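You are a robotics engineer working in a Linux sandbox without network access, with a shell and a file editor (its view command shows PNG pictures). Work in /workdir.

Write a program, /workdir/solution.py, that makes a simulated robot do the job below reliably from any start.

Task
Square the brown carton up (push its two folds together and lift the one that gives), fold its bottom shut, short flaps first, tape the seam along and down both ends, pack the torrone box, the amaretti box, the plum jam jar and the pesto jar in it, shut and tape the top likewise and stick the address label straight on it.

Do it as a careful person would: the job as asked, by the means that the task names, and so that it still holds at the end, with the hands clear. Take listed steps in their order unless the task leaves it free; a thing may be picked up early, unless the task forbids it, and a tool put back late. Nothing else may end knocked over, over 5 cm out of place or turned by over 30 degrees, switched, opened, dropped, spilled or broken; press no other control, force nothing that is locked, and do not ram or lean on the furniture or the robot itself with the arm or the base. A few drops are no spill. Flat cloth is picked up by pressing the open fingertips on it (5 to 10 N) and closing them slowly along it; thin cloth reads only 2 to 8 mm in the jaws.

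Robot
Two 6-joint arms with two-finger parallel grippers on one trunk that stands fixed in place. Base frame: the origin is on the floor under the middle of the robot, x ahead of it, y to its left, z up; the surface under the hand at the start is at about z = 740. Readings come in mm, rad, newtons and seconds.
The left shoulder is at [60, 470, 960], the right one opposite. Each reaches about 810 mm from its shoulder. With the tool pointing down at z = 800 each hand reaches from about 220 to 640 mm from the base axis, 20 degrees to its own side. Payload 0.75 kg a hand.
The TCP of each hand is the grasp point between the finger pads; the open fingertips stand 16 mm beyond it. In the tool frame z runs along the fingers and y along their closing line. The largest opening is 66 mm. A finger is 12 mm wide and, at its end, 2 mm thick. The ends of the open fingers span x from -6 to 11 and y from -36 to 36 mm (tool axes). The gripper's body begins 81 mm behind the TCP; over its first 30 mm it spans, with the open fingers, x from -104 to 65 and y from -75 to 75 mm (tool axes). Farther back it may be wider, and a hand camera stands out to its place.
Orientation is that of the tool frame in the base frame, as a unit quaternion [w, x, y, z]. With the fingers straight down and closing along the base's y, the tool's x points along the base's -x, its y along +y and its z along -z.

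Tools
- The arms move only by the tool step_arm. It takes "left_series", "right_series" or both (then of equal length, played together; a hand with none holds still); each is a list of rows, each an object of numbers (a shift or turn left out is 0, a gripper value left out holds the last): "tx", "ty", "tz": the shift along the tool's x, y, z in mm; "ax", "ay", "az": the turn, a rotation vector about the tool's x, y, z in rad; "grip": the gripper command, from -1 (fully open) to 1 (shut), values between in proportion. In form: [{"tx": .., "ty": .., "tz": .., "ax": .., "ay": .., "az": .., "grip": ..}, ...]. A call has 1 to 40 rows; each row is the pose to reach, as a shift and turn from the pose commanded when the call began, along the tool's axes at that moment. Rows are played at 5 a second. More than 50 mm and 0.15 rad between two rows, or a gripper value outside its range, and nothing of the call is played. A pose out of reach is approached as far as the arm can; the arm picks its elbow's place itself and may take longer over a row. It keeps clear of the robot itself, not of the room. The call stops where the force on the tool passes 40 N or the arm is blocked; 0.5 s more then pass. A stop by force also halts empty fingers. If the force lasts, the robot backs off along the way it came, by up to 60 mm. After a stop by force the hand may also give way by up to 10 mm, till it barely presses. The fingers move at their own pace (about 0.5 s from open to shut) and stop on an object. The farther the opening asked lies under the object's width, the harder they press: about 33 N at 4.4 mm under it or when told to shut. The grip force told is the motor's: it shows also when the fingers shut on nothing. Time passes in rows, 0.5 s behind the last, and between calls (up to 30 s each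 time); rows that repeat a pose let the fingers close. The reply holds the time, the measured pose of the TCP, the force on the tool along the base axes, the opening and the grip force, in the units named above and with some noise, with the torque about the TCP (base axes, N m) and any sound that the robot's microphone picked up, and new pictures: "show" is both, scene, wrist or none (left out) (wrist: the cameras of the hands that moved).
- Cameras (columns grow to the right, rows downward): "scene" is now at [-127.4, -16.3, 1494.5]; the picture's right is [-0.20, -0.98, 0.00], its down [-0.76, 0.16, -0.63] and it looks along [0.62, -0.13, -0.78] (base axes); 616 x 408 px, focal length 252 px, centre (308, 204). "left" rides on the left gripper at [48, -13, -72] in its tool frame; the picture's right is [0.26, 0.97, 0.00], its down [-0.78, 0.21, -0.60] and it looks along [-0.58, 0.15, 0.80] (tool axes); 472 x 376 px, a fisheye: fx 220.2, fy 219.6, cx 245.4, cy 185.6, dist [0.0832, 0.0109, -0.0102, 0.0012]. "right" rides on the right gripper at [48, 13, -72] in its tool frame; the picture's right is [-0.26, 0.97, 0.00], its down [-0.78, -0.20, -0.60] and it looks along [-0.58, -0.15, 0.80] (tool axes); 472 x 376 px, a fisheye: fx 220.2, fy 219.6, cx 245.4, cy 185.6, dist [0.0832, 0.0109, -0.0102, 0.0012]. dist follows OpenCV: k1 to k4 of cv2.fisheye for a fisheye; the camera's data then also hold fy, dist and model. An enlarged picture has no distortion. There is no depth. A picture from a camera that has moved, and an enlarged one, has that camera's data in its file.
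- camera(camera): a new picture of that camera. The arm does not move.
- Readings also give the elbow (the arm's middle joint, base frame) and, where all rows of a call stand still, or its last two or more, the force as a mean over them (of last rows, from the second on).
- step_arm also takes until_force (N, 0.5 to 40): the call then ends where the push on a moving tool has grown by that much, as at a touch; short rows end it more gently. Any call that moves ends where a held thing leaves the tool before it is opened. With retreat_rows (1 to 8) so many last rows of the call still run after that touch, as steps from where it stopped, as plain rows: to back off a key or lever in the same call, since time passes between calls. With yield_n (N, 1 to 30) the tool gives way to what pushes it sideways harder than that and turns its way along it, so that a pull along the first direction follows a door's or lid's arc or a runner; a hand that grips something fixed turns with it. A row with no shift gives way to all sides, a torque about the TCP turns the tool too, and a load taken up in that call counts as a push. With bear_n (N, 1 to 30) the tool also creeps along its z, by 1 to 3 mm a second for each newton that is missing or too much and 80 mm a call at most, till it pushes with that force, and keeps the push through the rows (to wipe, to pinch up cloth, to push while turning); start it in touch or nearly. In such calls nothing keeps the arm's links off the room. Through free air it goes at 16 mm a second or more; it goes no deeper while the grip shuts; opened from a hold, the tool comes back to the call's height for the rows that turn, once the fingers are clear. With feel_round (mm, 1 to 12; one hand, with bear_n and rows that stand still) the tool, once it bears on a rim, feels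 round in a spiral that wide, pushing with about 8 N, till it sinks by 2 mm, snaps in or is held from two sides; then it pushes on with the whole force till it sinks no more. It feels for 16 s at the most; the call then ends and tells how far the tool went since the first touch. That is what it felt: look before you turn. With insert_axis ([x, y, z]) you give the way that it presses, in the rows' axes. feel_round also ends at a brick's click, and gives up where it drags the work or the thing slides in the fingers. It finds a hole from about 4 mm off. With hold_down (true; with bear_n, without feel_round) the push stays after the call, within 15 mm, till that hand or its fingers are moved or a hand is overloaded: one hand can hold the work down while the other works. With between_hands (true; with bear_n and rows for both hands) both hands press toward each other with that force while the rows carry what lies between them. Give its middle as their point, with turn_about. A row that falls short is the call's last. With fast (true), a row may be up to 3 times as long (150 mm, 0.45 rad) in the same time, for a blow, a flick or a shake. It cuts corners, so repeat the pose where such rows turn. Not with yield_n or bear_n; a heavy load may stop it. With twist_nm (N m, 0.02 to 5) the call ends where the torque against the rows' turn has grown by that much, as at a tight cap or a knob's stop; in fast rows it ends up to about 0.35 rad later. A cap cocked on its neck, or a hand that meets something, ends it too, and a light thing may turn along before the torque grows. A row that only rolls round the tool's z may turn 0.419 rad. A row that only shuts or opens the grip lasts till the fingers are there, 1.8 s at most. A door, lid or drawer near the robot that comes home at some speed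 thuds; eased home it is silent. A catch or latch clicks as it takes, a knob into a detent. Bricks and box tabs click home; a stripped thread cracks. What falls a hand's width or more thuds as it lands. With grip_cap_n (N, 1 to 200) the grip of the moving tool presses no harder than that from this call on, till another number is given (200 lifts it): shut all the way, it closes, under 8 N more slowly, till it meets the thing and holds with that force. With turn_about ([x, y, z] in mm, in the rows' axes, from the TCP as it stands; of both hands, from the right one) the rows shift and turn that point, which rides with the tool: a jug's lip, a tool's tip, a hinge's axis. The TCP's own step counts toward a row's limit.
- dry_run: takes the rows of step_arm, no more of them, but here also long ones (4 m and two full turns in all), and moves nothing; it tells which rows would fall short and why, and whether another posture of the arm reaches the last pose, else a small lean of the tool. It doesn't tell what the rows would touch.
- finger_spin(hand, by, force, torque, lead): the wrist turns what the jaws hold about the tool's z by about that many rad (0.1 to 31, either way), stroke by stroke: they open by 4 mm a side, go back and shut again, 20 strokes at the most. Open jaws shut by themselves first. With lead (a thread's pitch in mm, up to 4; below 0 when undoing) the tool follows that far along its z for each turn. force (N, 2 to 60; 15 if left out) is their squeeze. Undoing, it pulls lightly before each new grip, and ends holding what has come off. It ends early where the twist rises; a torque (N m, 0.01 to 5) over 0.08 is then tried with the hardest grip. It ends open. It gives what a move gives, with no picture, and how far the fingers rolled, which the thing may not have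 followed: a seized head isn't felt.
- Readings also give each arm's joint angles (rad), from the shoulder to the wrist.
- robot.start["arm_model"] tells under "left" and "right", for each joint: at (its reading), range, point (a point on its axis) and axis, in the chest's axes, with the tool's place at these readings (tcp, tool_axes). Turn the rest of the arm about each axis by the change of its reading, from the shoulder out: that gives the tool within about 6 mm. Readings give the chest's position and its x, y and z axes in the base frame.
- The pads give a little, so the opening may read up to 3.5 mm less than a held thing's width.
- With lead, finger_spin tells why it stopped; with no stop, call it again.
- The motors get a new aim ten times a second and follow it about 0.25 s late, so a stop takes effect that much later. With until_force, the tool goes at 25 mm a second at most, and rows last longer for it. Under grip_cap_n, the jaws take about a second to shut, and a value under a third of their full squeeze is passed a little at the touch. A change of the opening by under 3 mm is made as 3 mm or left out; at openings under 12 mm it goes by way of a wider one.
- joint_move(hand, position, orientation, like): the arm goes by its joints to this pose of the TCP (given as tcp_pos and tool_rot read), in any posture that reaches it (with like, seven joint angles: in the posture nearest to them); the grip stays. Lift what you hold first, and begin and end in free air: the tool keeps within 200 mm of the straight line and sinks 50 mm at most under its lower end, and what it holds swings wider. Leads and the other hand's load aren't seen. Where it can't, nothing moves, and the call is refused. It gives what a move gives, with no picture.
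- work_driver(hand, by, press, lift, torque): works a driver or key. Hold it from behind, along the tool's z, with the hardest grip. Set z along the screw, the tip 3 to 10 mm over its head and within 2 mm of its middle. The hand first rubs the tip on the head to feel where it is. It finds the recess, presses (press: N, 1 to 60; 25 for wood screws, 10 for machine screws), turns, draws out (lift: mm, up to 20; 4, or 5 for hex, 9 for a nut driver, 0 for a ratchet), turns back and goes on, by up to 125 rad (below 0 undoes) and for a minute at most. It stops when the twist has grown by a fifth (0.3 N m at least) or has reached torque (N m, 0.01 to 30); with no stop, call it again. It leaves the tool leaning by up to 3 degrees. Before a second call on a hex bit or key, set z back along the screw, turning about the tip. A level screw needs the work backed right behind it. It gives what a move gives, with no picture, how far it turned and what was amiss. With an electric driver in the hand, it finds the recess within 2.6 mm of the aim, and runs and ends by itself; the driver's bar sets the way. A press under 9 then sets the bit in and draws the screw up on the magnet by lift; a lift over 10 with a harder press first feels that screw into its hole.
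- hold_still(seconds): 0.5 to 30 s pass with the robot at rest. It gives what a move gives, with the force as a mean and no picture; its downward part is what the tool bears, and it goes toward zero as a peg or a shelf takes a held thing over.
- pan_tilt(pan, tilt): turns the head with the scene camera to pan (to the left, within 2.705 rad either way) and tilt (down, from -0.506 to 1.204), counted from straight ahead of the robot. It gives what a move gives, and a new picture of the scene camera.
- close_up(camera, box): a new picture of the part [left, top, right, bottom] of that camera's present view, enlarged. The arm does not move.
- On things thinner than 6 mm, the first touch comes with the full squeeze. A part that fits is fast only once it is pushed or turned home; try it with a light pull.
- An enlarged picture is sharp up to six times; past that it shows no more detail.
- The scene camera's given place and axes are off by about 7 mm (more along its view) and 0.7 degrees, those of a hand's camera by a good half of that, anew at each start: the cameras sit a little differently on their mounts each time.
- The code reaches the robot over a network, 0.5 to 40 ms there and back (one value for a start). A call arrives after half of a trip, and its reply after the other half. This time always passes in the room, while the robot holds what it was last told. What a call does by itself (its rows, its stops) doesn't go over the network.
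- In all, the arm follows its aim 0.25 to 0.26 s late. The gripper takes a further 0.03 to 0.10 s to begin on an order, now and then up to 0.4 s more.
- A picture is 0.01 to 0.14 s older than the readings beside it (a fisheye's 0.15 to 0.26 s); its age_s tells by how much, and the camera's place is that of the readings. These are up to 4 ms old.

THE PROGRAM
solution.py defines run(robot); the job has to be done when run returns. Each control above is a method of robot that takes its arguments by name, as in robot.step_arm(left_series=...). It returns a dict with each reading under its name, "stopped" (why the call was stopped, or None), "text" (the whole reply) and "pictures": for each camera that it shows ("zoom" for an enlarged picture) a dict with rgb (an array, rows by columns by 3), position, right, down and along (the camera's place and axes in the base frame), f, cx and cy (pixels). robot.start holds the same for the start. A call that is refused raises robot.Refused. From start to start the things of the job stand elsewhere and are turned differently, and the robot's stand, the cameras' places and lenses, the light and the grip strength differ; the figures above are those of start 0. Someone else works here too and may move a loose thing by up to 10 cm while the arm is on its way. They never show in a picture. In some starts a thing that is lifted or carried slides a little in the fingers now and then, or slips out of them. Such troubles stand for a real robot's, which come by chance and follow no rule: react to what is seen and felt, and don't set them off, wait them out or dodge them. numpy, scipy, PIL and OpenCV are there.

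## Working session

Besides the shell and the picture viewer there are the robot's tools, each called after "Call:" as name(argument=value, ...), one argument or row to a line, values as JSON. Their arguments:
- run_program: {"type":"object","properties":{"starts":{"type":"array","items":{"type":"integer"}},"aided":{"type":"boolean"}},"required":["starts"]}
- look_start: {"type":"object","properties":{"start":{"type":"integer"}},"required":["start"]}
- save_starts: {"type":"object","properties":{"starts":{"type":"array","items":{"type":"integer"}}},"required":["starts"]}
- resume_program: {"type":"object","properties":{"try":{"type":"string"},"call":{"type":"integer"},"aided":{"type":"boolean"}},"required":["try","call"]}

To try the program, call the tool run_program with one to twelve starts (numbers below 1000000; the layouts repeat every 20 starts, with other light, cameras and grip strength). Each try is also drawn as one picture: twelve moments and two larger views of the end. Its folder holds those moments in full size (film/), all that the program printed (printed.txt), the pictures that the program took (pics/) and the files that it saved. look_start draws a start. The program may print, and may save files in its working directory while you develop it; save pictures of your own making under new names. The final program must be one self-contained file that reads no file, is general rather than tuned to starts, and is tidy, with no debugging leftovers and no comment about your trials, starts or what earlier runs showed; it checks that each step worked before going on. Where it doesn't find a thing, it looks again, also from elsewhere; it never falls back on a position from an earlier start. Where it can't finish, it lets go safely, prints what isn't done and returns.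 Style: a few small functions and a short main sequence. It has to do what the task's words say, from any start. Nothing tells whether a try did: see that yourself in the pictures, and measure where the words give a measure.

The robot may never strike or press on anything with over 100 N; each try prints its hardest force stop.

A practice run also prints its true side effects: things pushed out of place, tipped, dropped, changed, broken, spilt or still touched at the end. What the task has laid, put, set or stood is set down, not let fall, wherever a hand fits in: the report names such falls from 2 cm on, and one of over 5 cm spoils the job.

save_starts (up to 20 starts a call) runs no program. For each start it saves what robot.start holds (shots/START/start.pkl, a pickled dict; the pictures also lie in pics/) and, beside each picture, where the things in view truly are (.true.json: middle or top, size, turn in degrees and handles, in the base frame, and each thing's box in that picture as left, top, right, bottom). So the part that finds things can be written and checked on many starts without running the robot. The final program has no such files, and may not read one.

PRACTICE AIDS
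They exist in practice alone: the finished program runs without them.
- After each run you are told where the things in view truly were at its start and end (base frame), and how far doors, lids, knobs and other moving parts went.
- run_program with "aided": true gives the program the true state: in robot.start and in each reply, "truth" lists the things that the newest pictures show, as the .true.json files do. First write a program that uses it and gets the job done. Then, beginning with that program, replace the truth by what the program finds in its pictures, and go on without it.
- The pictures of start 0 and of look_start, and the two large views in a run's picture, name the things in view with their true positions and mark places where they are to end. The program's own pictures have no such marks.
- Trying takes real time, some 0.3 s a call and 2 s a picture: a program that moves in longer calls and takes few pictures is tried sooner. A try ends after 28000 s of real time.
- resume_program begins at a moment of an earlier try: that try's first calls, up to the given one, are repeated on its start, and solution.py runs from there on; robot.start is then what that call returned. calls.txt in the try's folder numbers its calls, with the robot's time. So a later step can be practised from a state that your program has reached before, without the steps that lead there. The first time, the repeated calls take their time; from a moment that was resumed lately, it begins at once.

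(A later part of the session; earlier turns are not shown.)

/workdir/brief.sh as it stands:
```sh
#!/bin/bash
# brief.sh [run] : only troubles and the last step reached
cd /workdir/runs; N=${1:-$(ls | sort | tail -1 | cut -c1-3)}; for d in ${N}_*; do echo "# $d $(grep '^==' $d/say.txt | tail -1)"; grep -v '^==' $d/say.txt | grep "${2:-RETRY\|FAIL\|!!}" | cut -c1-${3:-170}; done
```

Call:
run_program(
  starts=[109,114,117,119],
  aided=true,
)

```text
start 109: the program ran to its end; ended at 1221 s after 904 calls; force stops 0; side effects: none; picture: runs/094_start109/film.png
truly, at the start (base frame, mm): brown carton middle [459.0, -55.0, 742.0], turned -91.0 degrees; torrone box middle [362.0, 163.0, 755.0], turned -100.0 degrees; brown carton inside top [409.0, -54.0, 823.0], turned -91.0 degrees; amaretti box middle [469.0, 149.0, 758.0], turned -90.0 degrees; plum jam jar middle [280.0, 98.0, 770.0], turned 72.0 degrees; pesto jar middle [277.0, 253.0, 770.0], turned -102.0 degrees; address label middle [601.0, 145.0, 815.0], turned -63.0 degrees; brown carton front bottom flap middle [362.0, -54.0, 742.0], turned to 0.0 degrees (shut 90.0, open 0.0); brown carton left bottom flap middle [367.0, -19.0, 748.0], turned to 0.0 degrees (shut 90.0, open 0.0); brown carton back bottom flap middle [360.0, -213.0, 751.0], turned to 0.0 degrees (shut 90.0, open 0.0); brown carton left wall middle [459.0, -20.0, 748.0], turned to 2.0 degrees (shut 90.0, open 0.0); brown carton back wall middle [456.0, -215.0, 751.0], turned to 178.0 degrees (shut 90.0, open 0.0); brown carton left top flap middle [552.0, -22.0, 748.0], turned to 0.0 degrees (shut 90.0, open 0.0); brown carton front top flap middle [555.0, -57.0, 742.0], turned to 0.0 degrees (shut 90.0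, open 0.0); brown carton back top flap middle [552.0, -217.0, 751.0], turned to 0.0 degrees (shut 90.0, open 0.0); label feeder middle [624.0, 157.0, 777.0], turned -63.0 degrees
truly, at the end (base frame, mm): brown carton middle [403.0, -156.0, 797.0], turned -57.0 degrees; address label middle [375.0, -185.0, 855.0], turned -147.0 degrees; brown carton right top flap middle [376.0, -268.0, 848.0], turned to 92.3 degrees (shut 90.0, open 0.0); red tape gun middle [446.0, -489.0, 769.0], turned 35.0 degrees; brown carton right wall middle [400.0, -301.0, 797.0], turned to 87.6 degrees (shut 90.0, open 0.0); brown carton back top flap middle [303.0, -229.0, 853.0], turned to 90.2 degrees (shut 90.0, open 0.0); brown carton front top flap middle [369.0, -178.0, 853.0], turned to 90.3 degrees (shut 90.0, open 0.0); brown carton back wall middle [269.0, -251.0, 797.0], turned to 92.4 degrees (shut 90.0, open 0.0); brown carton left top flap middle [296.0, -139.0, 849.0], turned to 90.0 degrees (shut 90.0, open 0.0)
truly, parts that move: brown carton front bottom flap turns from 90 (shut) to 0 (open) degrees: 0 at the start, 0 to 90.6 on the way, 90 at the end; brown carton left bottom flap turns from 90 (shut) to 0 (open) degrees: 0 at the start, 0 to 166.9 on the way, 89.7 at the end; brown carton back bottom flap turns from 90 (shut) to 0 (open) degrees: 0 at the start, 0 to 90.5 on the way, 90 at the end; brown carton left wall turns from 90 (shut) to 0 (open) degrees: 2 at the start, 2 to 135 on the way, 87.6 at the end; brown carton back wall turns from 90 (shut) to 0 (open) degrees: 178 at the start, 45 to 178 on the way, 92.4 at the end; brown carton left top flap turns from 90 (shut) to 0 (open) degrees: 0 at the start, -109.2 to 143.8 on the way, 90 at the end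; brown carton front top flap turns from 90 (shut) to 0 (open) degrees: 0 at the start, -109.7 to 90.3 on the way, 90.3 at the end; brown carton back top flap turns from 90 (shut) to 0 (open) degrees: 0 at the start, -103.8 to 90.3 on the way, 90.2 at the end

start 114: the program ran to its end; ended at 1300 s after 957 calls; force stops 0; side effects: none; picture: runs/094_start114/film.png
truly, at the start (base frame, mm): brown carton middle [395.0, -20.0, 742.0], turned -90.0 degrees; torrone box middle [360.0, 195.0, 755.0], turned -89.0 degrees; brown carton inside top [345.0, -20.0, 823.0], turned -90.0 degrees; amaretti box middle [443.0, 190.0, 758.0], turned -89.0 degrees; plum jam jar middle [271.0, 140.0, 770.0], turned -75.0 degrees; pesto jar middle [370.0, 320.0, 770.0], turned 120.0 degrees; address label middle [555.0, 190.0, 815.0], turned -90.0 degrees; brown carton back bottom flap middle [299.0, -180.0, 751.0], turned to 0.0 degrees (shut 90.0, open 0.0); brown carton front bottom flap middle [299.0, -20.0, 742.0], turned to 0.0 degrees (shut 90.0, open 0.0); brown carton back wall middle [395.0, -180.0, 751.0], turned to 178.0 degrees (shut 90.0, open 0.0); brown carton left bottom flap middle [303.0, 15.0, 748.0], turned to 0.0 degrees (shut 90.0, open 0.0); brown carton left wall middle [395.0, 15.0, 748.0], turned to 2.0 degrees (shut 90.0, open 0.0); brown carton back top flap middle [491.0, -180.0, 751.0], turned to 0.0 degrees (shut 90.0, open 0.0); brown carton front top flap middle [491.0, -20.0, 742.0], turned to 0.0 degrees (shut 90.0, open 0.0); brown carton left top flap middle [487.0, 15.0, 748.0], turned to 0.0 degrees (shut 90.0, open 0.0); label feeder middle [581.0, 190.0, 777.0], turned -90.0 degrees
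truly, at the end (base frame, mm): brown carton middle [411.0, 20.0, 797.0], turned -87.0 degrees; address label middle [375.0, 10.0, 855.0], turned -176.0 degrees; red tape gun middle [422.0, -394.0, 769.0], turned 9.0 degrees; label feeder middle [581.0, 190.0, 777.0], turned -90.0 degrees; brown carton left top flap middle [327.0, 88.0, 849.0], turned to 90.0 degrees (shut 90.0, open 0.0); brown carton right wall middle [337.0, -105.0, 797.0], turned to 87.6 degrees (shut 90.0, open 0.0)
truly, parts that move: brown carton back bottom flap turns from 90 (shut) to 0 (open) degrees: 0 at the start, 0 to 90.6 on the way, 90 at the end; brown carton front bottom flap turns from 90 (shut) to 0 (open) degrees: 0 at the start, 0 to 90.5 on the way, 90 at the end; brown carton back wall turns from 90 (shut) to 0 (open) degrees: 178 at the start, 45 to 178 on the way, 92.4 at the end; brown carton left bottom flap turns from 90 (shut) to 0 (open) degrees: 0 at the start, 0 to 165 on the way, 89.7 at the end; brown carton left wall turns from 90 (shut) to 0 (open) degrees: 2 at the start, 2 to 135 on the way, 87.6 at the end; brown carton back top flap turns from 90 (shut) to 0 (open) degrees: 0 at the start, -103.6 to 90.4 on the way, 90.2 at the end; brown carton front top flap turns from 90 (shut) to 0 (open) degrees: 0 at the start, -107.9 to 90.3 on the way, 90.3 at the end; brown carton left top flap turns from 90 (shut) to 0 (open) degrees: 0 at the start, -109.5 to 143.8 on the way, 90 at the end

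start 117: the program ran to its end; ended at 1214 s after 891 calls; force stops 0; side effects: none; picture: runs/094_start117/film.png
truly, at the start (base frame, mm): brown carton middle [345.0, -170.0, 742.0], turned -90.0 degrees; torrone box middle [310.0, 45.0, 755.0], turned -89.0 degrees; brown carton inside top [295.0, -170.0, 823.0], turned -90.0 degrees; amaretti box middle [393.0, 40.0, 758.0], turned -89.0 degrees; plum jam jar middle [223.0, 106.0, 770.0], turned 140.0 degrees; pesto jar middle [308.0, 180.0, 770.0], turned 1.0 degrees; address label middle [505.0, 40.0, 815.0], turned -90.0 degrees; brown carton back wall middle [345.0, -330.0, 751.0], turned to 178.0 degrees (shut 90.0, open 0.0); brown carton back top flap middle [441.0, -330.0, 751.0], turned to 0.0 degrees (shut 90.0, open 0.0); brown carton left wall middle [345.0, -135.0, 748.0], turned to 2.0 degrees (shut 90.0, open 0.0); brown carton front top flap middle [441.0, -170.0, 742.0], turned to 0.0 degrees (shut 90.0, open 0.0); brown carton left top flap middle [437.0, -135.0, 748.0], turned to 0.0 degrees (shut 90.0, open 0.0); brown carton back bottom flap middle [249.0, -330.0, 751.0], turned to 0.0 degrees (shut 90.0, open 0.0); brown carton front bottom flap middle [249.0, -170.0, 742.0], turned to 0.0 degrees (shut 90.0, open 0.0); brown carton left bottom flap middle [253.0, -135.0, 748.0], turned to 0.0 degrees (shut 90.0, open 0.0); label feeder middle [531.0, 40.0, 777.0], turned -90.0 degrees
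truly, at the end (base frame, mm): brown carton middle [404.0, -153.0, 797.0], turned -57.0 degrees; address label middle [377.0, -181.0, 855.0], turned -147.0 degrees; red tape gun middle [365.0, -546.0, 769.0], turned 9.0 degrees; brown carton right top flap middle [378.0, -265.0, 848.0], turned to 92.3 degrees (shut 90.0, open 0.0); brown carton right wall middle [401.0, -298.0, 797.0], turned to 87.6 degrees (shut 90.0, open 0.0); brown carton back top flap middle [304.0, -225.0, 853.0], turned to 90.2 degrees (shut 90.0, open 0.0); brown carton front top flap middle [370.0, -175.0, 853.0], turned to 90.3 degrees (shut 90.0, open 0.0); brown carton back wall middle [270.0, -248.0, 797.0], turned to 92.4 degrees (shut 90.0, open 0.0); brown carton left top flap middle [297.0, -136.0, 849.0], turned to 90.0 degrees (shut 90.0, open 0.0)
truly, parts that move: brown carton back wall turns from 90 (shut) to 0 (open) degrees: 178 at the start, 45 to 178 on the way, 92.4 at the end; brown carton back top flap turns from 90 (shut) to 0 (open) degrees: 0 at the start, -103.8 to 90.3 on the way, 90.2 at the end; brown carton left wall turns from 90 (shut) to 0 (open) degrees: 2 at the start, 2 to 135 on the way, 87.6 at the end; brown carton front top flap turns from 90 (shut) to 0 (open) degrees: 0 at the start, -106.7 to 90.3 on the way, 90.3 at the end; brown carton left top flap turns from 90 (shut) to 0 (open) degrees: 0 at the start, -107.5 to 143.7 on the way, 90 at the end; brown carton back bottom flap turns from 90 (shut) to 0 (open) degrees: 0 at the start, 0 to 90.5 on the way, 90 at the end; brown carton front bottom flap turns from 90 (shut) to 0 (open) degrees: 0 at the start, 0 to 90.5 on the way, 90 at the end; brown carton left bottom flap turns from 90 (shut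) to 0 (open) degrees: 0 at the start, 0 to 163.6 on the way, 89.7 at the end

start 119: the program ran to its end; ended at 1230 s after 914 calls; force stops 0; side effects: none; picture: runs/094_start119/film.png
truly, at the start (base frame, mm): brown carton middle [386.0, -151.0, 742.0], turned -124.0 degrees; torrone box middle [296.0, 94.0, 755.0], turned -91.0 degrees; brown carton inside top [345.0, -124.0, 823.0], turned -124.0 degrees; amaretti box middle [393.0, 90.0, 758.0], turned -89.0 degrees; plum jam jar middle [262.0, 219.0, 770.0], turned -55.0 degrees; pesto jar middle [380.0, 220.0, 770.0], turned -88.0 degrees; address label middle [490.0, 82.0, 815.0], turned -77.0 degrees; brown carton left bottom flap middle [329.0, -71.0, 748.0], turned to 0.0 degrees (shut 90.0, open 0.0); brown carton front bottom flap middle [306.0, -98.0, 742.0], turned to 0.0 degrees (shut 90.0, open 0.0); brown carton left wall middle [405.0, -122.0, 748.0], turned to 2.0 degrees (shut 90.0, open 0.0); label feeder middle [515.0, 88.0, 777.0], turned -77.0 degrees; brown carton left top flap middle [482.0, -174.0, 748.0], turned to 0.0 degrees (shut 90.0, open 0.0); brown carton back bottom flap middle [217.0, -231.0, 751.0], turned to 0.0 degrees (shut 90.0, open 0.0); brown carton front top flap middle [466.0, -205.0, 742.0], turned to 0.0 degrees (shut 90.0, open 0.0); brown carton back wall middle [297.0, -284.0, 751.0], turned to 178.0 degrees (shut 90.0, open 0.0); brown carton back top flap middle [377.0, -338.0, 751.0], turned to 0.0 degrees (shut 90.0, open 0.0)
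truly, at the end (base frame, mm): brown carton middle [404.0, -157.0, 797.0], turned -57.0 degrees; address label middle [376.0, -185.0, 855.0], turned -146.0 degrees; brown carton right top flap middle [378.0, -269.0, 848.0], turned to 92.3 degrees (shut 90.0, open 0.0); red tape gun middle [355.0, -535.0, 769.0], turned 0.0 degrees; brown carton right wall middle [402.0, -302.0, 797.0], turned to 87.7 degrees (shut 90.0, open 0.0); brown carton back top flap middle [305.0, -230.0, 853.0], turned to 90.2 degrees (shut 90.0, open 0.0); brown carton front top flap middle [370.0, -179.0, 853.0], turned to 90.3 degrees (shut 90.0, open 0.0); brown carton back wall middle [271.0, -252.0, 797.0], turned to 92.3 degrees (shut 90.0, open 0.0); brown carton left top flap middle [297.0, -140.0, 849.0], turned to 90.0 degrees (shut 90.0, open 0.0)
truly, parts that move: brown carton left bottom flap turns from 90 (shut) to 0 (open) degrees: 0 at the start, 0 to 160.3 on the way, 89.7 at the end; brown carton front bottom flap turns from 90 (shut) to 0 (open) degrees: 0 at the start, 0 to 90.5 on the way, 90 at the end; brown carton left wall turns from 90 (shut) to 0 (open) degrees: 2 at the start, 2 to 135 on the way, 87.7 at the end; brown carton left top flap turns from 90 (shut) to 0 (open) degrees: 0 at the start, -109.2 to 143.7 on the way, 90 at the end; brown carton back bottom flap turns from 90 (shut) to 0 (open) degrees: 0 at the start, 0 to 90.7 on the way, 90 at the end; brown carton front top flap turns from 90 (shut) to 0 (open) degrees: 0 at the start, -111.3 to 90.3 on the way, 90.3 at the end; brown carton back wall turns from 90 (shut) to 0 (open) degrees: 178 at the start, 45 to 178 on the way, 92.3 at the end; brown carton back top flap turns from 90 (shut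) to 0 (open) degrees: 0 at the start, -103.6 to 90.3 on the way, 90.2 at the end
```

```bash
cd /workdir; ./brief.sh 094 "RETRY\|FAIL\|!!\|air\|MISS" 170 | head -120
```

```text
# 094_start109 == 23 call 904 t 1221 real 1244
   RETRY 143 'the torrone box was moved') set_aside:1717 move_to:1607 carry:1581 take:1564
  air 313 {'name': 'brown carton', 'centre': [259.0, 10.0, 937.0], 'size': [230.0, 111.0, 4.0], 'yaw': -90.0, 'tilt': 91, 'foot_top_z': [881.0, 994.0]} gap 241.0856296621
  air 500 {'name': 'brown carton', 'centre': [426.0, 19.0, 905.0], 'size': [230.0, 111.0, 4.0], 'yaw': -88.0, 'tilt': 89, 'foot_top_z': [849.0, 961.0]} gap 239.9101797301
# 094_start114 == 23 call 957 t 1300 real 1307
   165 hand plum ja MISS 0.38 [336 143 0 0]  
   RETRY 165 'the plum jam jar was moved') set_aside:1717 move_to:1607 carry:1581 take:1564
   RETRY 176 'the plum jam jar was moved') set_aside:1717 move_to:1607 carry:1581 take:1564
  air 333 {'name': 'brown carton', 'centre': [258.0, 16.0, 938.0], 'size': [230.0, 111.0, 4.0], 'yaw': -90.0, 'tilt': 91, 'foot_top_z': [881.0, 996.0]} gap 241.2859367881
  air 523 {'name': 'brown carton', 'centre': [425.0, 18.0, 903.0], 'size': [230.0, 111.0, 4.0], 'yaw': -91.0, 'tilt': 89, 'foot_top_z': [847.0, 958.0]} gap 239.3298625911
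   RETRY 780 'the tape gun was moved') tape_seam:1944 take_gun:1849 take:1564
# 094_start117 == 23 call 891 t 1214 real 1259
  !! stopped 286 stopped in row 4 (right hand): the held thing left the tool; the comma
  air 307 {'name': 'brown carton', 'centre': [258.0, 14.0, 936.0], 'size': [230.0, 111.0, 4.0], 'yaw': -90.0, 'tilt': 91, 'foot_top_z': [878.0, 995.0]} gap 242.5564019548
  air 494 {'name': 'brown carton', 'centre': [421.0, 20.0, 905.0], 'size': [230.0, 111.0, 4.0], 'yaw': -89.0, 'tilt': 89, 'foot_top_z': [848.0, 962.0]} gap 240.0750648835
# 094_start119 == 23 call 914 t 1230 real 1267
  !! stopped 144 stopped in row 5 (left hand): the held thing left the tool; the comman
   RETRY 144 'a move was stopped (stopped in row 5 (left hand): the held thing left the tool; the command set_aside:1717 move_to:1607 carry:1584 play:10 play:897 recover:
  air 329 {'name': 'brown carton', 'centre': [257.0, 11.0, 934.0], 'size': [230.0, 111.0, 4.0], 'yaw': -88.0, 'tilt': 91, 'foot_top_z': [878.0, 990.0]} gap 242.7446313888
  air 516 {'name': 'brown carton', 'centre': [425.0, 19.0, 906.0], 'size': [230.0, 111.0, 4.0], 'yaw': -86.0, 'tilt': 90, 'foot_top_z': [851.0, 962.0]} gap 240.9349829997
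```

```bash
cd /workdir; wc -l src/p*.py; cat go.sh; cat build.sh; cat dev/air.py; ls dev runs | head -150
```

```text
  145 src/p1.py
  185 src/p2.py
  234 src/p3.py
  288 src/p4.py
  263 src/p5.py
  104 src/p6.py
  293 src/p7.py
  256 src/p8.py
  371 src/p9.py
 2139 total
#!/bin/bash
# go.sh 'args of drive' : builds and sets the dev wrapper
cd /workdir; ./build.sh; printf "import sys; sys.path.insert(0,'/workdir/dev')\nfrom harness import *\ndef run(robot): drive(robot,$1)\n" > solution.py
#!/bin/bash
cd /workdir; cat src/p*.py > dev/sol.py; python3 -m py_compile dev/sol.py
import sys; sys.path.insert(0,'/workdir/dev')
from harness import *
def run(robot):
    f=sol.Rig.play
    def play(rig,paths,speed=180,turn=35,touch=False):
        if speed==90 and touch and len(paths)==2 and len(paths[rig.left])>3:
            f(rig,{a:p[:-1] for a,p in paths.items()},speed,turn,touch)
            rig.zoom(sol.apply(rig.left.pose,sol.grid((-120,120),(-120,120),(0,230))),40); say('  air',rig.robot.n,rig.robot.T['C'],'gap',sol.distance(rig.left.pose,rig.right.pose))
            return f(rig,{a:p[-1:] for a,p in paths.items()},speed,turn,touch)
        return f(rig,paths,speed,turn,touch)
    sol.Rig.play=play
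    drive(robot,0,23,verbose=1,retry=True)
dev:
__pycache__
after.py
air.py
base.py
cal.pkl
calib.py
calls.py
ed.py
exp_lay.py
fake.py
farflap.py
fitarm.py
flapdata.py
flaptest.py
fric.py
geo.py
goodsdata.py
goodstest.py
gunerr.py
guntest.py
gunx.py
harness.py
holdsearch.py
jarcol.py
jartest.py
jartest2.py
kin.py
lay.py
mask.py
motion.py
ov.py
pics.py
plot.py
scan.py
scan2.py
scan3.py
scan4.py
searchtest.py
sol.py
stroke.py
t1.py
t2.py
t3.py
t4.py
t5.py
t6.py
t7.py
t8.py
tapeprof.py
tapetest.py
tcal.py
tfind.py
vision.py
world.py

runs:
002_start0
003_start0
004_start4
005_start24
005_start4
006_start14
007_start0
007_start11
007_start14
008_start14
009_start14
010_start14
011_start14
012_start14
013_start14
014_start14
015_start14
016_start14
017_start14
018_start14
019_start14
020_start14
021_start14
022_start14
023_start14
024_start14
025_start14
026_start14
027_start14
028_start14
029_start14
030_start14
031_start14
032_start14
033_start14
034_start14
035_start14
036_start14
037_start14
038_start14
039_start14
040_start14
041_start14
042_start14
043_start14
044_start14
045_start14
046_start14
047_start14
048_start14
049_start14
050_start14
051_start14
052_start14
053_start14
054_start14
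055_start14
056_start1
056_start11
056_start12
056_start16
056_start18
056_start19
056_start2
056_start3
056_start6
056_start9
057_start18
057_start19
057_start6
058_start18
058_start19
058_start6
059_start19
059_start6
060_start19
061_start19
062_start19
063_start19
064_start19
065_start19
066_start19
067_start19
068_start6
069_start6
070_start6
071_start6
072_start6
073_start6
074_start6
075_start6
076_start6
077_start6
```

```bash
cd /workdir; cat src/p1.py src/p2.py
```

```text
"""Makes up a carton, packs it, tapes it shut and labels it.

Lengths are in mm and angles in degrees, except joint angles (rad). Poses are 4 x 4 matrices; the pose of a hand
is that of the point between its fingertips.
"""
import re
from collections import namedtuple
from contextlib import suppress
from functools import cache, cached_property, partial
from itertools import islice, pairwise, product

import cv2
import numpy as np
from numpy.linalg import inv, norm
from scipy.spatial.transform import Rotation

TABLE = 740.0


class Trouble(Exception):
    """A step did not come out as it should."""


def check(ok, what):
    if not ok:
        raise Trouble(what)


# ------------------------------------------------------------------------------------------------------ geometry

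Part = namedtuple('Part', 'pose half sides')


def vec(*values):
    return np.array(values, float)


def unit(v):
    return v / norm(v, axis=-1, keepdims=True)


def at(x=0.0, y=0.0, z=0.0):
    return vec([1, 0, 0, x], [0, 1, 0, y], [0, 0, 1, z], [0, 0, 0, 1])


def turned(x=0.0, y=0.0, z=0.0):
    """The turn by this rotation vector."""
    pose = np.eye(4)
    pose[:3, :3] = cv2.Rodrigues(np.radians(vec(x, y, z)))[0]
    return pose


def rx(angle):
    return turned(x=angle)


def ry(angle):
    return turned(y=angle)


def rz(angle):
    return turned(z=angle)


def axes(x, y, z, origin=(0, 0, 0)):
    pose = at(*origin)
    pose[:3, :3] = Rotation.from_matrix(np.c_[x, y, z]).as_matrix()
    return pose


def spot(x, y, yaw=0.0):
    """A pose on the table."""
    return at(x, y, TABLE) @ rz(yaw)


def yaw_of(pose):
    return np.degrees(np.arctan2(pose[1, 0], pose[0, 0]))


def apply(pose, points):
    return np.asarray(points, float) @ pose[:3, :3].T + pose[:3, 3]


def difference(a, b):
    """Shift and turn from pose a to pose b, along the base axes."""
    return b[:3, 3] - a[:3, 3], np.degrees(cv2.Rodrigues(b[:3, :3] @ a[:3, :3].T)[0].ravel())


def distance(a, b):
    return norm(a[:3, 3] - b[:3, 3])


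def blend(a, b, share):
    shift, turn = difference(a, b)
    pose = turned(*turn * share) @ a
    pose[:3, 3] = a[:3, 3] + shift * share
    return pose


def subdivide(paths, step, angle):
    """Cuts paths of equally many poses into common steps of at most this length and angle."""
    steps = [[] for _ in paths]
    for legs in zip(*map(pairwise, paths)):
        count = 1 + int(max(max(norm(s) / step, norm(t) / angle) for s, t in (difference(*leg) for leg in legs)))
        for poses, leg in zip(steps, legs):
            poses += [blend(*leg, (i + 1) / count) for i in range(count)]
    return steps


def wrapped(angle, period=360.0):
    return (angle + period / 2) % period - period / 2


def block(pose, x, y, z, sides=4):
    """A box over these ranges of the pose's axes; with many sides, a cylinder along z."""
    ranges = vec(x, y, z)
    return Part(pose @ at(*ranges.mean(1)), np.ptp(ranges, axis=1) / 2, sides)


def disc(pose, radius, z):
    return block(pose, (-radius, radius), (-radius, radius), z, 24)


def grid(*values):
    return vec(*product(*values))


def span(low, high, step):
    return np.linspace(low, high, 1 + int(np.ceil(abs(high - low) / step)))


def gaps(points, parts):
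    """Distance of each point from the nearest part, below zero inside it."""
    nearest = np.full(len(points), np.inf)
    for pose, half, sides in parts:
        local = np.abs((points - pose[:3, 3]) @ pose[:3, :3])
        beyond = local - half if sides == 4 else np.c_[norm(local[:, :2], axis=1), local[:, 2]] - half[1:]
        nearest = np.minimum(nearest, norm(np.maximum(beyond, 0), axis=1) + np.minimum(beyond.max(1), 0))
    return nearest


def corners(parts):
    return np.concatenate([apply(pose, grid(*[(-1, 1)] * 3) * half) for pose, half, _ in parts])


# ---------------------------------------------------------------------------------------------------------- arms

JOINTS = [0, 1, 3, 4, 5, 6]
TIP = at(3, 0, 16)
DOWN = ry(180)
SIDEWAYS = rz(90) @ DOWN
SAG = vec(0, -1.88, -2, -13, -10, 0) / 1000
FRICTION = vec(4.3, 4.2, 2, 3, 3, 7.3) / 1000
LOAD_FRICTION = vec(0, 0.85, 1.3, 0, 0, 0) / 1000
TABLE_TOP = block(at(), (150, 900), (-1100, 700), (600, TABLE))
TRUNK = [block(at(), (-300, 172), (-800, 800), (600, 838)), *(disc(at(60, y), 105, (838, 950)) for y in (-470, 470))]
Plan = namedtuple('Plan', 'tcps aim command heading')


@cache
def hand_points(width):
    """Points on the outside of the hand at this opening, from the fingertips."""
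    fingers = [(x, side * (width / 2 + y), -back) for back in span(0, 86, 9) for side in (-1, 1)
               for x in (-5 - min(0.35 * back, 25), 5 + min(0.004 * back ** 2, 20))
               for y in (0.096 * back, 2 + min(0.42 * back, 25))]
    rail = grid((-21, 15), span(-76, 76, 19), (-116, -88))
    cameras = np.r_[grid((37, 57), (-23, 23), (-106, -86)), grid((-115, -89, -63), (-22, 0, 22), (-159, -135, -111))]
    return np.r_[fingers, rail, cameras, grid((-33, 27), (-28, 28), span(-236, -116, 24))]


def rows_from(origin, poses):
    moves = (difference(at(), inv(origin) @ pose) for pose in poses)
    return [dict(zip(('tx', 'ty', 'tz', 'ax', 'ay', 'az'), np.r_[shift, np.radians(turn)].tolist()))
            for shift, turn in moves]


class Arm:
    """Kinematics of one arm, with its calibration and with the give of its soft joints."""

    def __init__(self, name, start):
        model, chest = start['arm_model'][name], vec(*start['chest position'])
        self.name, self.side = name, 1 if name == 'left' else -1
        self.zero, self.range = vec(*model['at'])[JOINTS], vec(*model['range'])[JOINTS]
        self.points, self.axes = vec(*model['point'])[JOINTS] + chest, unit(vec(*model['axis'])[JOINTS])
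        self.tip = axes(*model['tool_axes'], chest + model['tcp']) @ TIP
        self.errors = np.zeros(17)
        self.held, self.way, self.load, self.mass = None, [], np.zeros((0, 3)), 0.0
        self.read(start)
        self.command = self.q + self.lead(self.q, 0)
        self.note_free()

    def read(self, reply):
        self.q = vec(*reply[self.name + '_joint angles'])[JOINTS]
        self.width = reply[self.name + '_gripper_width']

    @property
    def holds(self):
        return self.held is not None and self.width > self.held.thickness - 6

    def chain(self, q):
        """Pose of the hand by the plain model, and a point and the direction of each joint's axis."""
        pose, points, directions = np.eye(4), [], []
        for point, axis, angle in zip(self.points, self.axes, q - self.zero):
            points.append(pose[:3, :3] @ point + pose[:3, 3])
            directions.append(pose[:3, :3] @ axis)
            joint = np.eye(4)
            joint[:3, :3] = cv2.Rodrigues(axis * angle)[0]
            joint[:3, 3] = point - joint[:3, :3] @ point
            pose = pose @ joint
        return pose @ self.tip, vec(*points), vec(*directions)

    def mount(self, errors):
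        return at(*self.points[0] + errors[6:9]) @ turned(*errors[9:11]) @ at(*-self.points[0])

    def true_pose(self, q, errors):
        """errors: six joint offsets, shift and tilt of the arm's mount, shift and turn of its camera."""
        return self.mount(errors) @ self.chain(q + np.radians(errors[:6]))[0]

    def camera_fix(self, q, errors):
        """What takes the told place of the hand's camera to its true place."""
        lens = at(45, 0, -88)
        return self.true_pose(q, errors) @ lens @ at(*errors[11:14]) @ turned(*errors[14:]) @ inv(
            self.chain(q)[0] @ lens)

    @property
    def pose(self):
        return self.true_pose(self.q, self.errors)

    def joints_for(self, pose, q):
        """Joint angles near q that give this pose, whatever their limits; None where it is out of reach."""
        goal, offsets = inv(self.mount(self.errors)) @ pose, np.radians(self.errors[:6])
        q = q + offsets
        for _ in range(40):
            now, points, directions = self.chain(q)
            shift, turn = difference(now, goal)
            miss = np.r_[shift, 200 * np.radians(turn)]
            if norm(miss) < 0.05:
                break
            slopes = np.c_[np.cross(directions, now[:3, 3] - points), 200 * directions]
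            step = np.linalg.solve(slopes @ slopes.T + 25 * np.eye(6), slopes @ miss)
            q = q + step * min(1, 0.4 / np.abs(step).max())
        return q - offsets if norm(miss) < 1.5 else None

    def slack(self, q):
        return np.minimum(q - self.range[:, 0], self.range[:, 1] - q).min(-1)

    def follow(self, poses, q):
        """Joint angles along the poses from q on; None where the arm cannot follow."""
        track = []
        for pose in poses:
            q = self.joints_for(pose, q)
            if q is None or self.slack(q) < 0.02:
                return None
            track.append(q)
        return vec(*track)

    def postures(self, pose):
        """The joint angles that give this pose: with the wrist bent one way or the other."""
        x, y, z = apply(pose, (0, 0, -216)) - self.points[1]
        for roll, bend in product((0, 1.5, -1.5), (1.2, -1.2)) if norm((x, y, z)) < 610 else ():
            q = self.joints_for(pose, vec(np.arctan2(y, x) * self.axes[0, 2], 0.2, 1.7, roll, bend, 0))
            if q is not None and self.slack(q * (1, 1, 1, 0, 0, 0)) > 0.02:
                flipped = q * (1, 1, 1, 1, -1, 1) + (0, 0, 0, np.pi, 0, np.pi)
                return [q for q in wrapped(vec(q, flipped), 2 * np.pi) if self.slack(q) > 0.02]
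        return []

    def track(self, path):
        """Joint angles along the path, in the posture that follows it most easily; None where none does."""
        def effort(track):
            strain = 30 * max(0, 0.25 - self.slack(track).min()) + 20 * max(0, 0.3 - np.abs(track[:, 4]).min())
            return strain + np.abs(track[0] - self.q).sum() / 2

        poses = subdivide([[path[0], *path]], 40, 12)[0]
        tracks = [self.follow(poses, q) for q in self.postures(path[0])]
        return min((track for track in tracks if track is not None), key=effort, default=None)

    def lead(self, q, heading):
        """How far the command must lead the joints against gravity, and against friction when heading either way."""
        pose, points, directions = self.chain(q)
        torque = np.zeros(6)
        for centre, count, mass in ((points[2], 2, 1.2), (points[4], 4, 1.0), (apply(pose, (-18, 0, -126)), 6, 0.8),
                                    (apply(pose, self.load.sum(0) / max(len(self.load), 1)), 6, self.mass)):
            torque[:count] -= mass * 9.81e-3 * np.cross(directions[:count], centre - points[:count])[:, 2]
        return SAG * torque + heading * (FRICTION + LOAD_FRICTION * np.abs(torque))

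    def plan(self, poses):
        """The commands for the TCP that lead the hand through the poses, from its present command on."""
        q = self.q if self.aim is None else self.joints_for(self.aim, self.q)
        track = None if q is None else self.follow(poses, q)
        check(track is not None, f'the {self.name} arm cannot follow its path')
        heading, commands = self.heading, [self.command]
        for before, after in pairwise([q, *track]):
            heading = np.clip(heading + (after - before) / 0.002, -1, 1)
            commands.append(after + self.lead(after, heading))
        return Plan([self.tcp(command) for command in commands], poses[-1], commands[-1], heading)

    def beyond(self, pose):
        """The pose, shifted by as much as the hand lags sideways behind its aim, as far as the arm reaches."""
        lag = np.zeros(2) if self.aim is None else np.clip((self.aim - self.pose)[:2, 3], -30, 30)
        aims = (at(*share * lag) @ pose for share in (1, 0.5))
        return next((aim for aim in aims if self.follow([aim], self.q) is not None), pose)

    def tcp(self, q):
        return self.chain(q)[0] @ inv(TIP)

    def note_free(self):
        """The hand touches nothing, so its command lies within the joints' friction of where it is."""
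        low, high = self.lead(self.q, -1), self.lead(self.q, 1)
        lead = np.clip(self.command - self.q, low, high)
        self.command, self.heading, self.aim = self.q + lead, (2 * lead - low - high) / (high - low), None

    def body(self, q):
        """Points on the arm, and the thickness round each."""
        joints = self.chain(q)[1]
        links = np.r_[np.linspace(joints[1], joints[2], 8)[4:], np.linspace(joints[2], joints[4], 8)]
        hand = apply(self.true_pose(q, self.errors), np.r_[hand_points(round(self.width)), self.load])
        return np.r_[links, hand], np.r_[np.full(len(links), 34), np.zeros(len(hand))]

    def parts(self):
        """The arm as it stands, in boxes."""
        _, joints, (_, across, *_) = self.chain(self.q)
        pose, w = self.pose, self.width / 2
        links = [block(axes(across, np.cross(unit(b - a), across), unit(b - a), a), (-32, 32), (-32, 32),
                       (-25, norm(b - a) + 25)) for a, b in (joints[[1, 2]], joints[[2, 4]])]
        fingers = [block(pose, x, side * vec(w, w + y), z) for side in (-1, 1) for x, y, z in (
            ((-13, 8), 12, (-22, 0)), ((-22, 15), 22, (-48, -22)), ((-30, 25), 28, (-88, -48)))]
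        return [*links, *fingers, block(pose, (-21, 15), (-76, 76), (-116, -88)),
                block(pose, (-115, 27), (-24, 24), (-160, -111)), block(pose, (-35, 30), (-35, 35), (-240, -116))]
```

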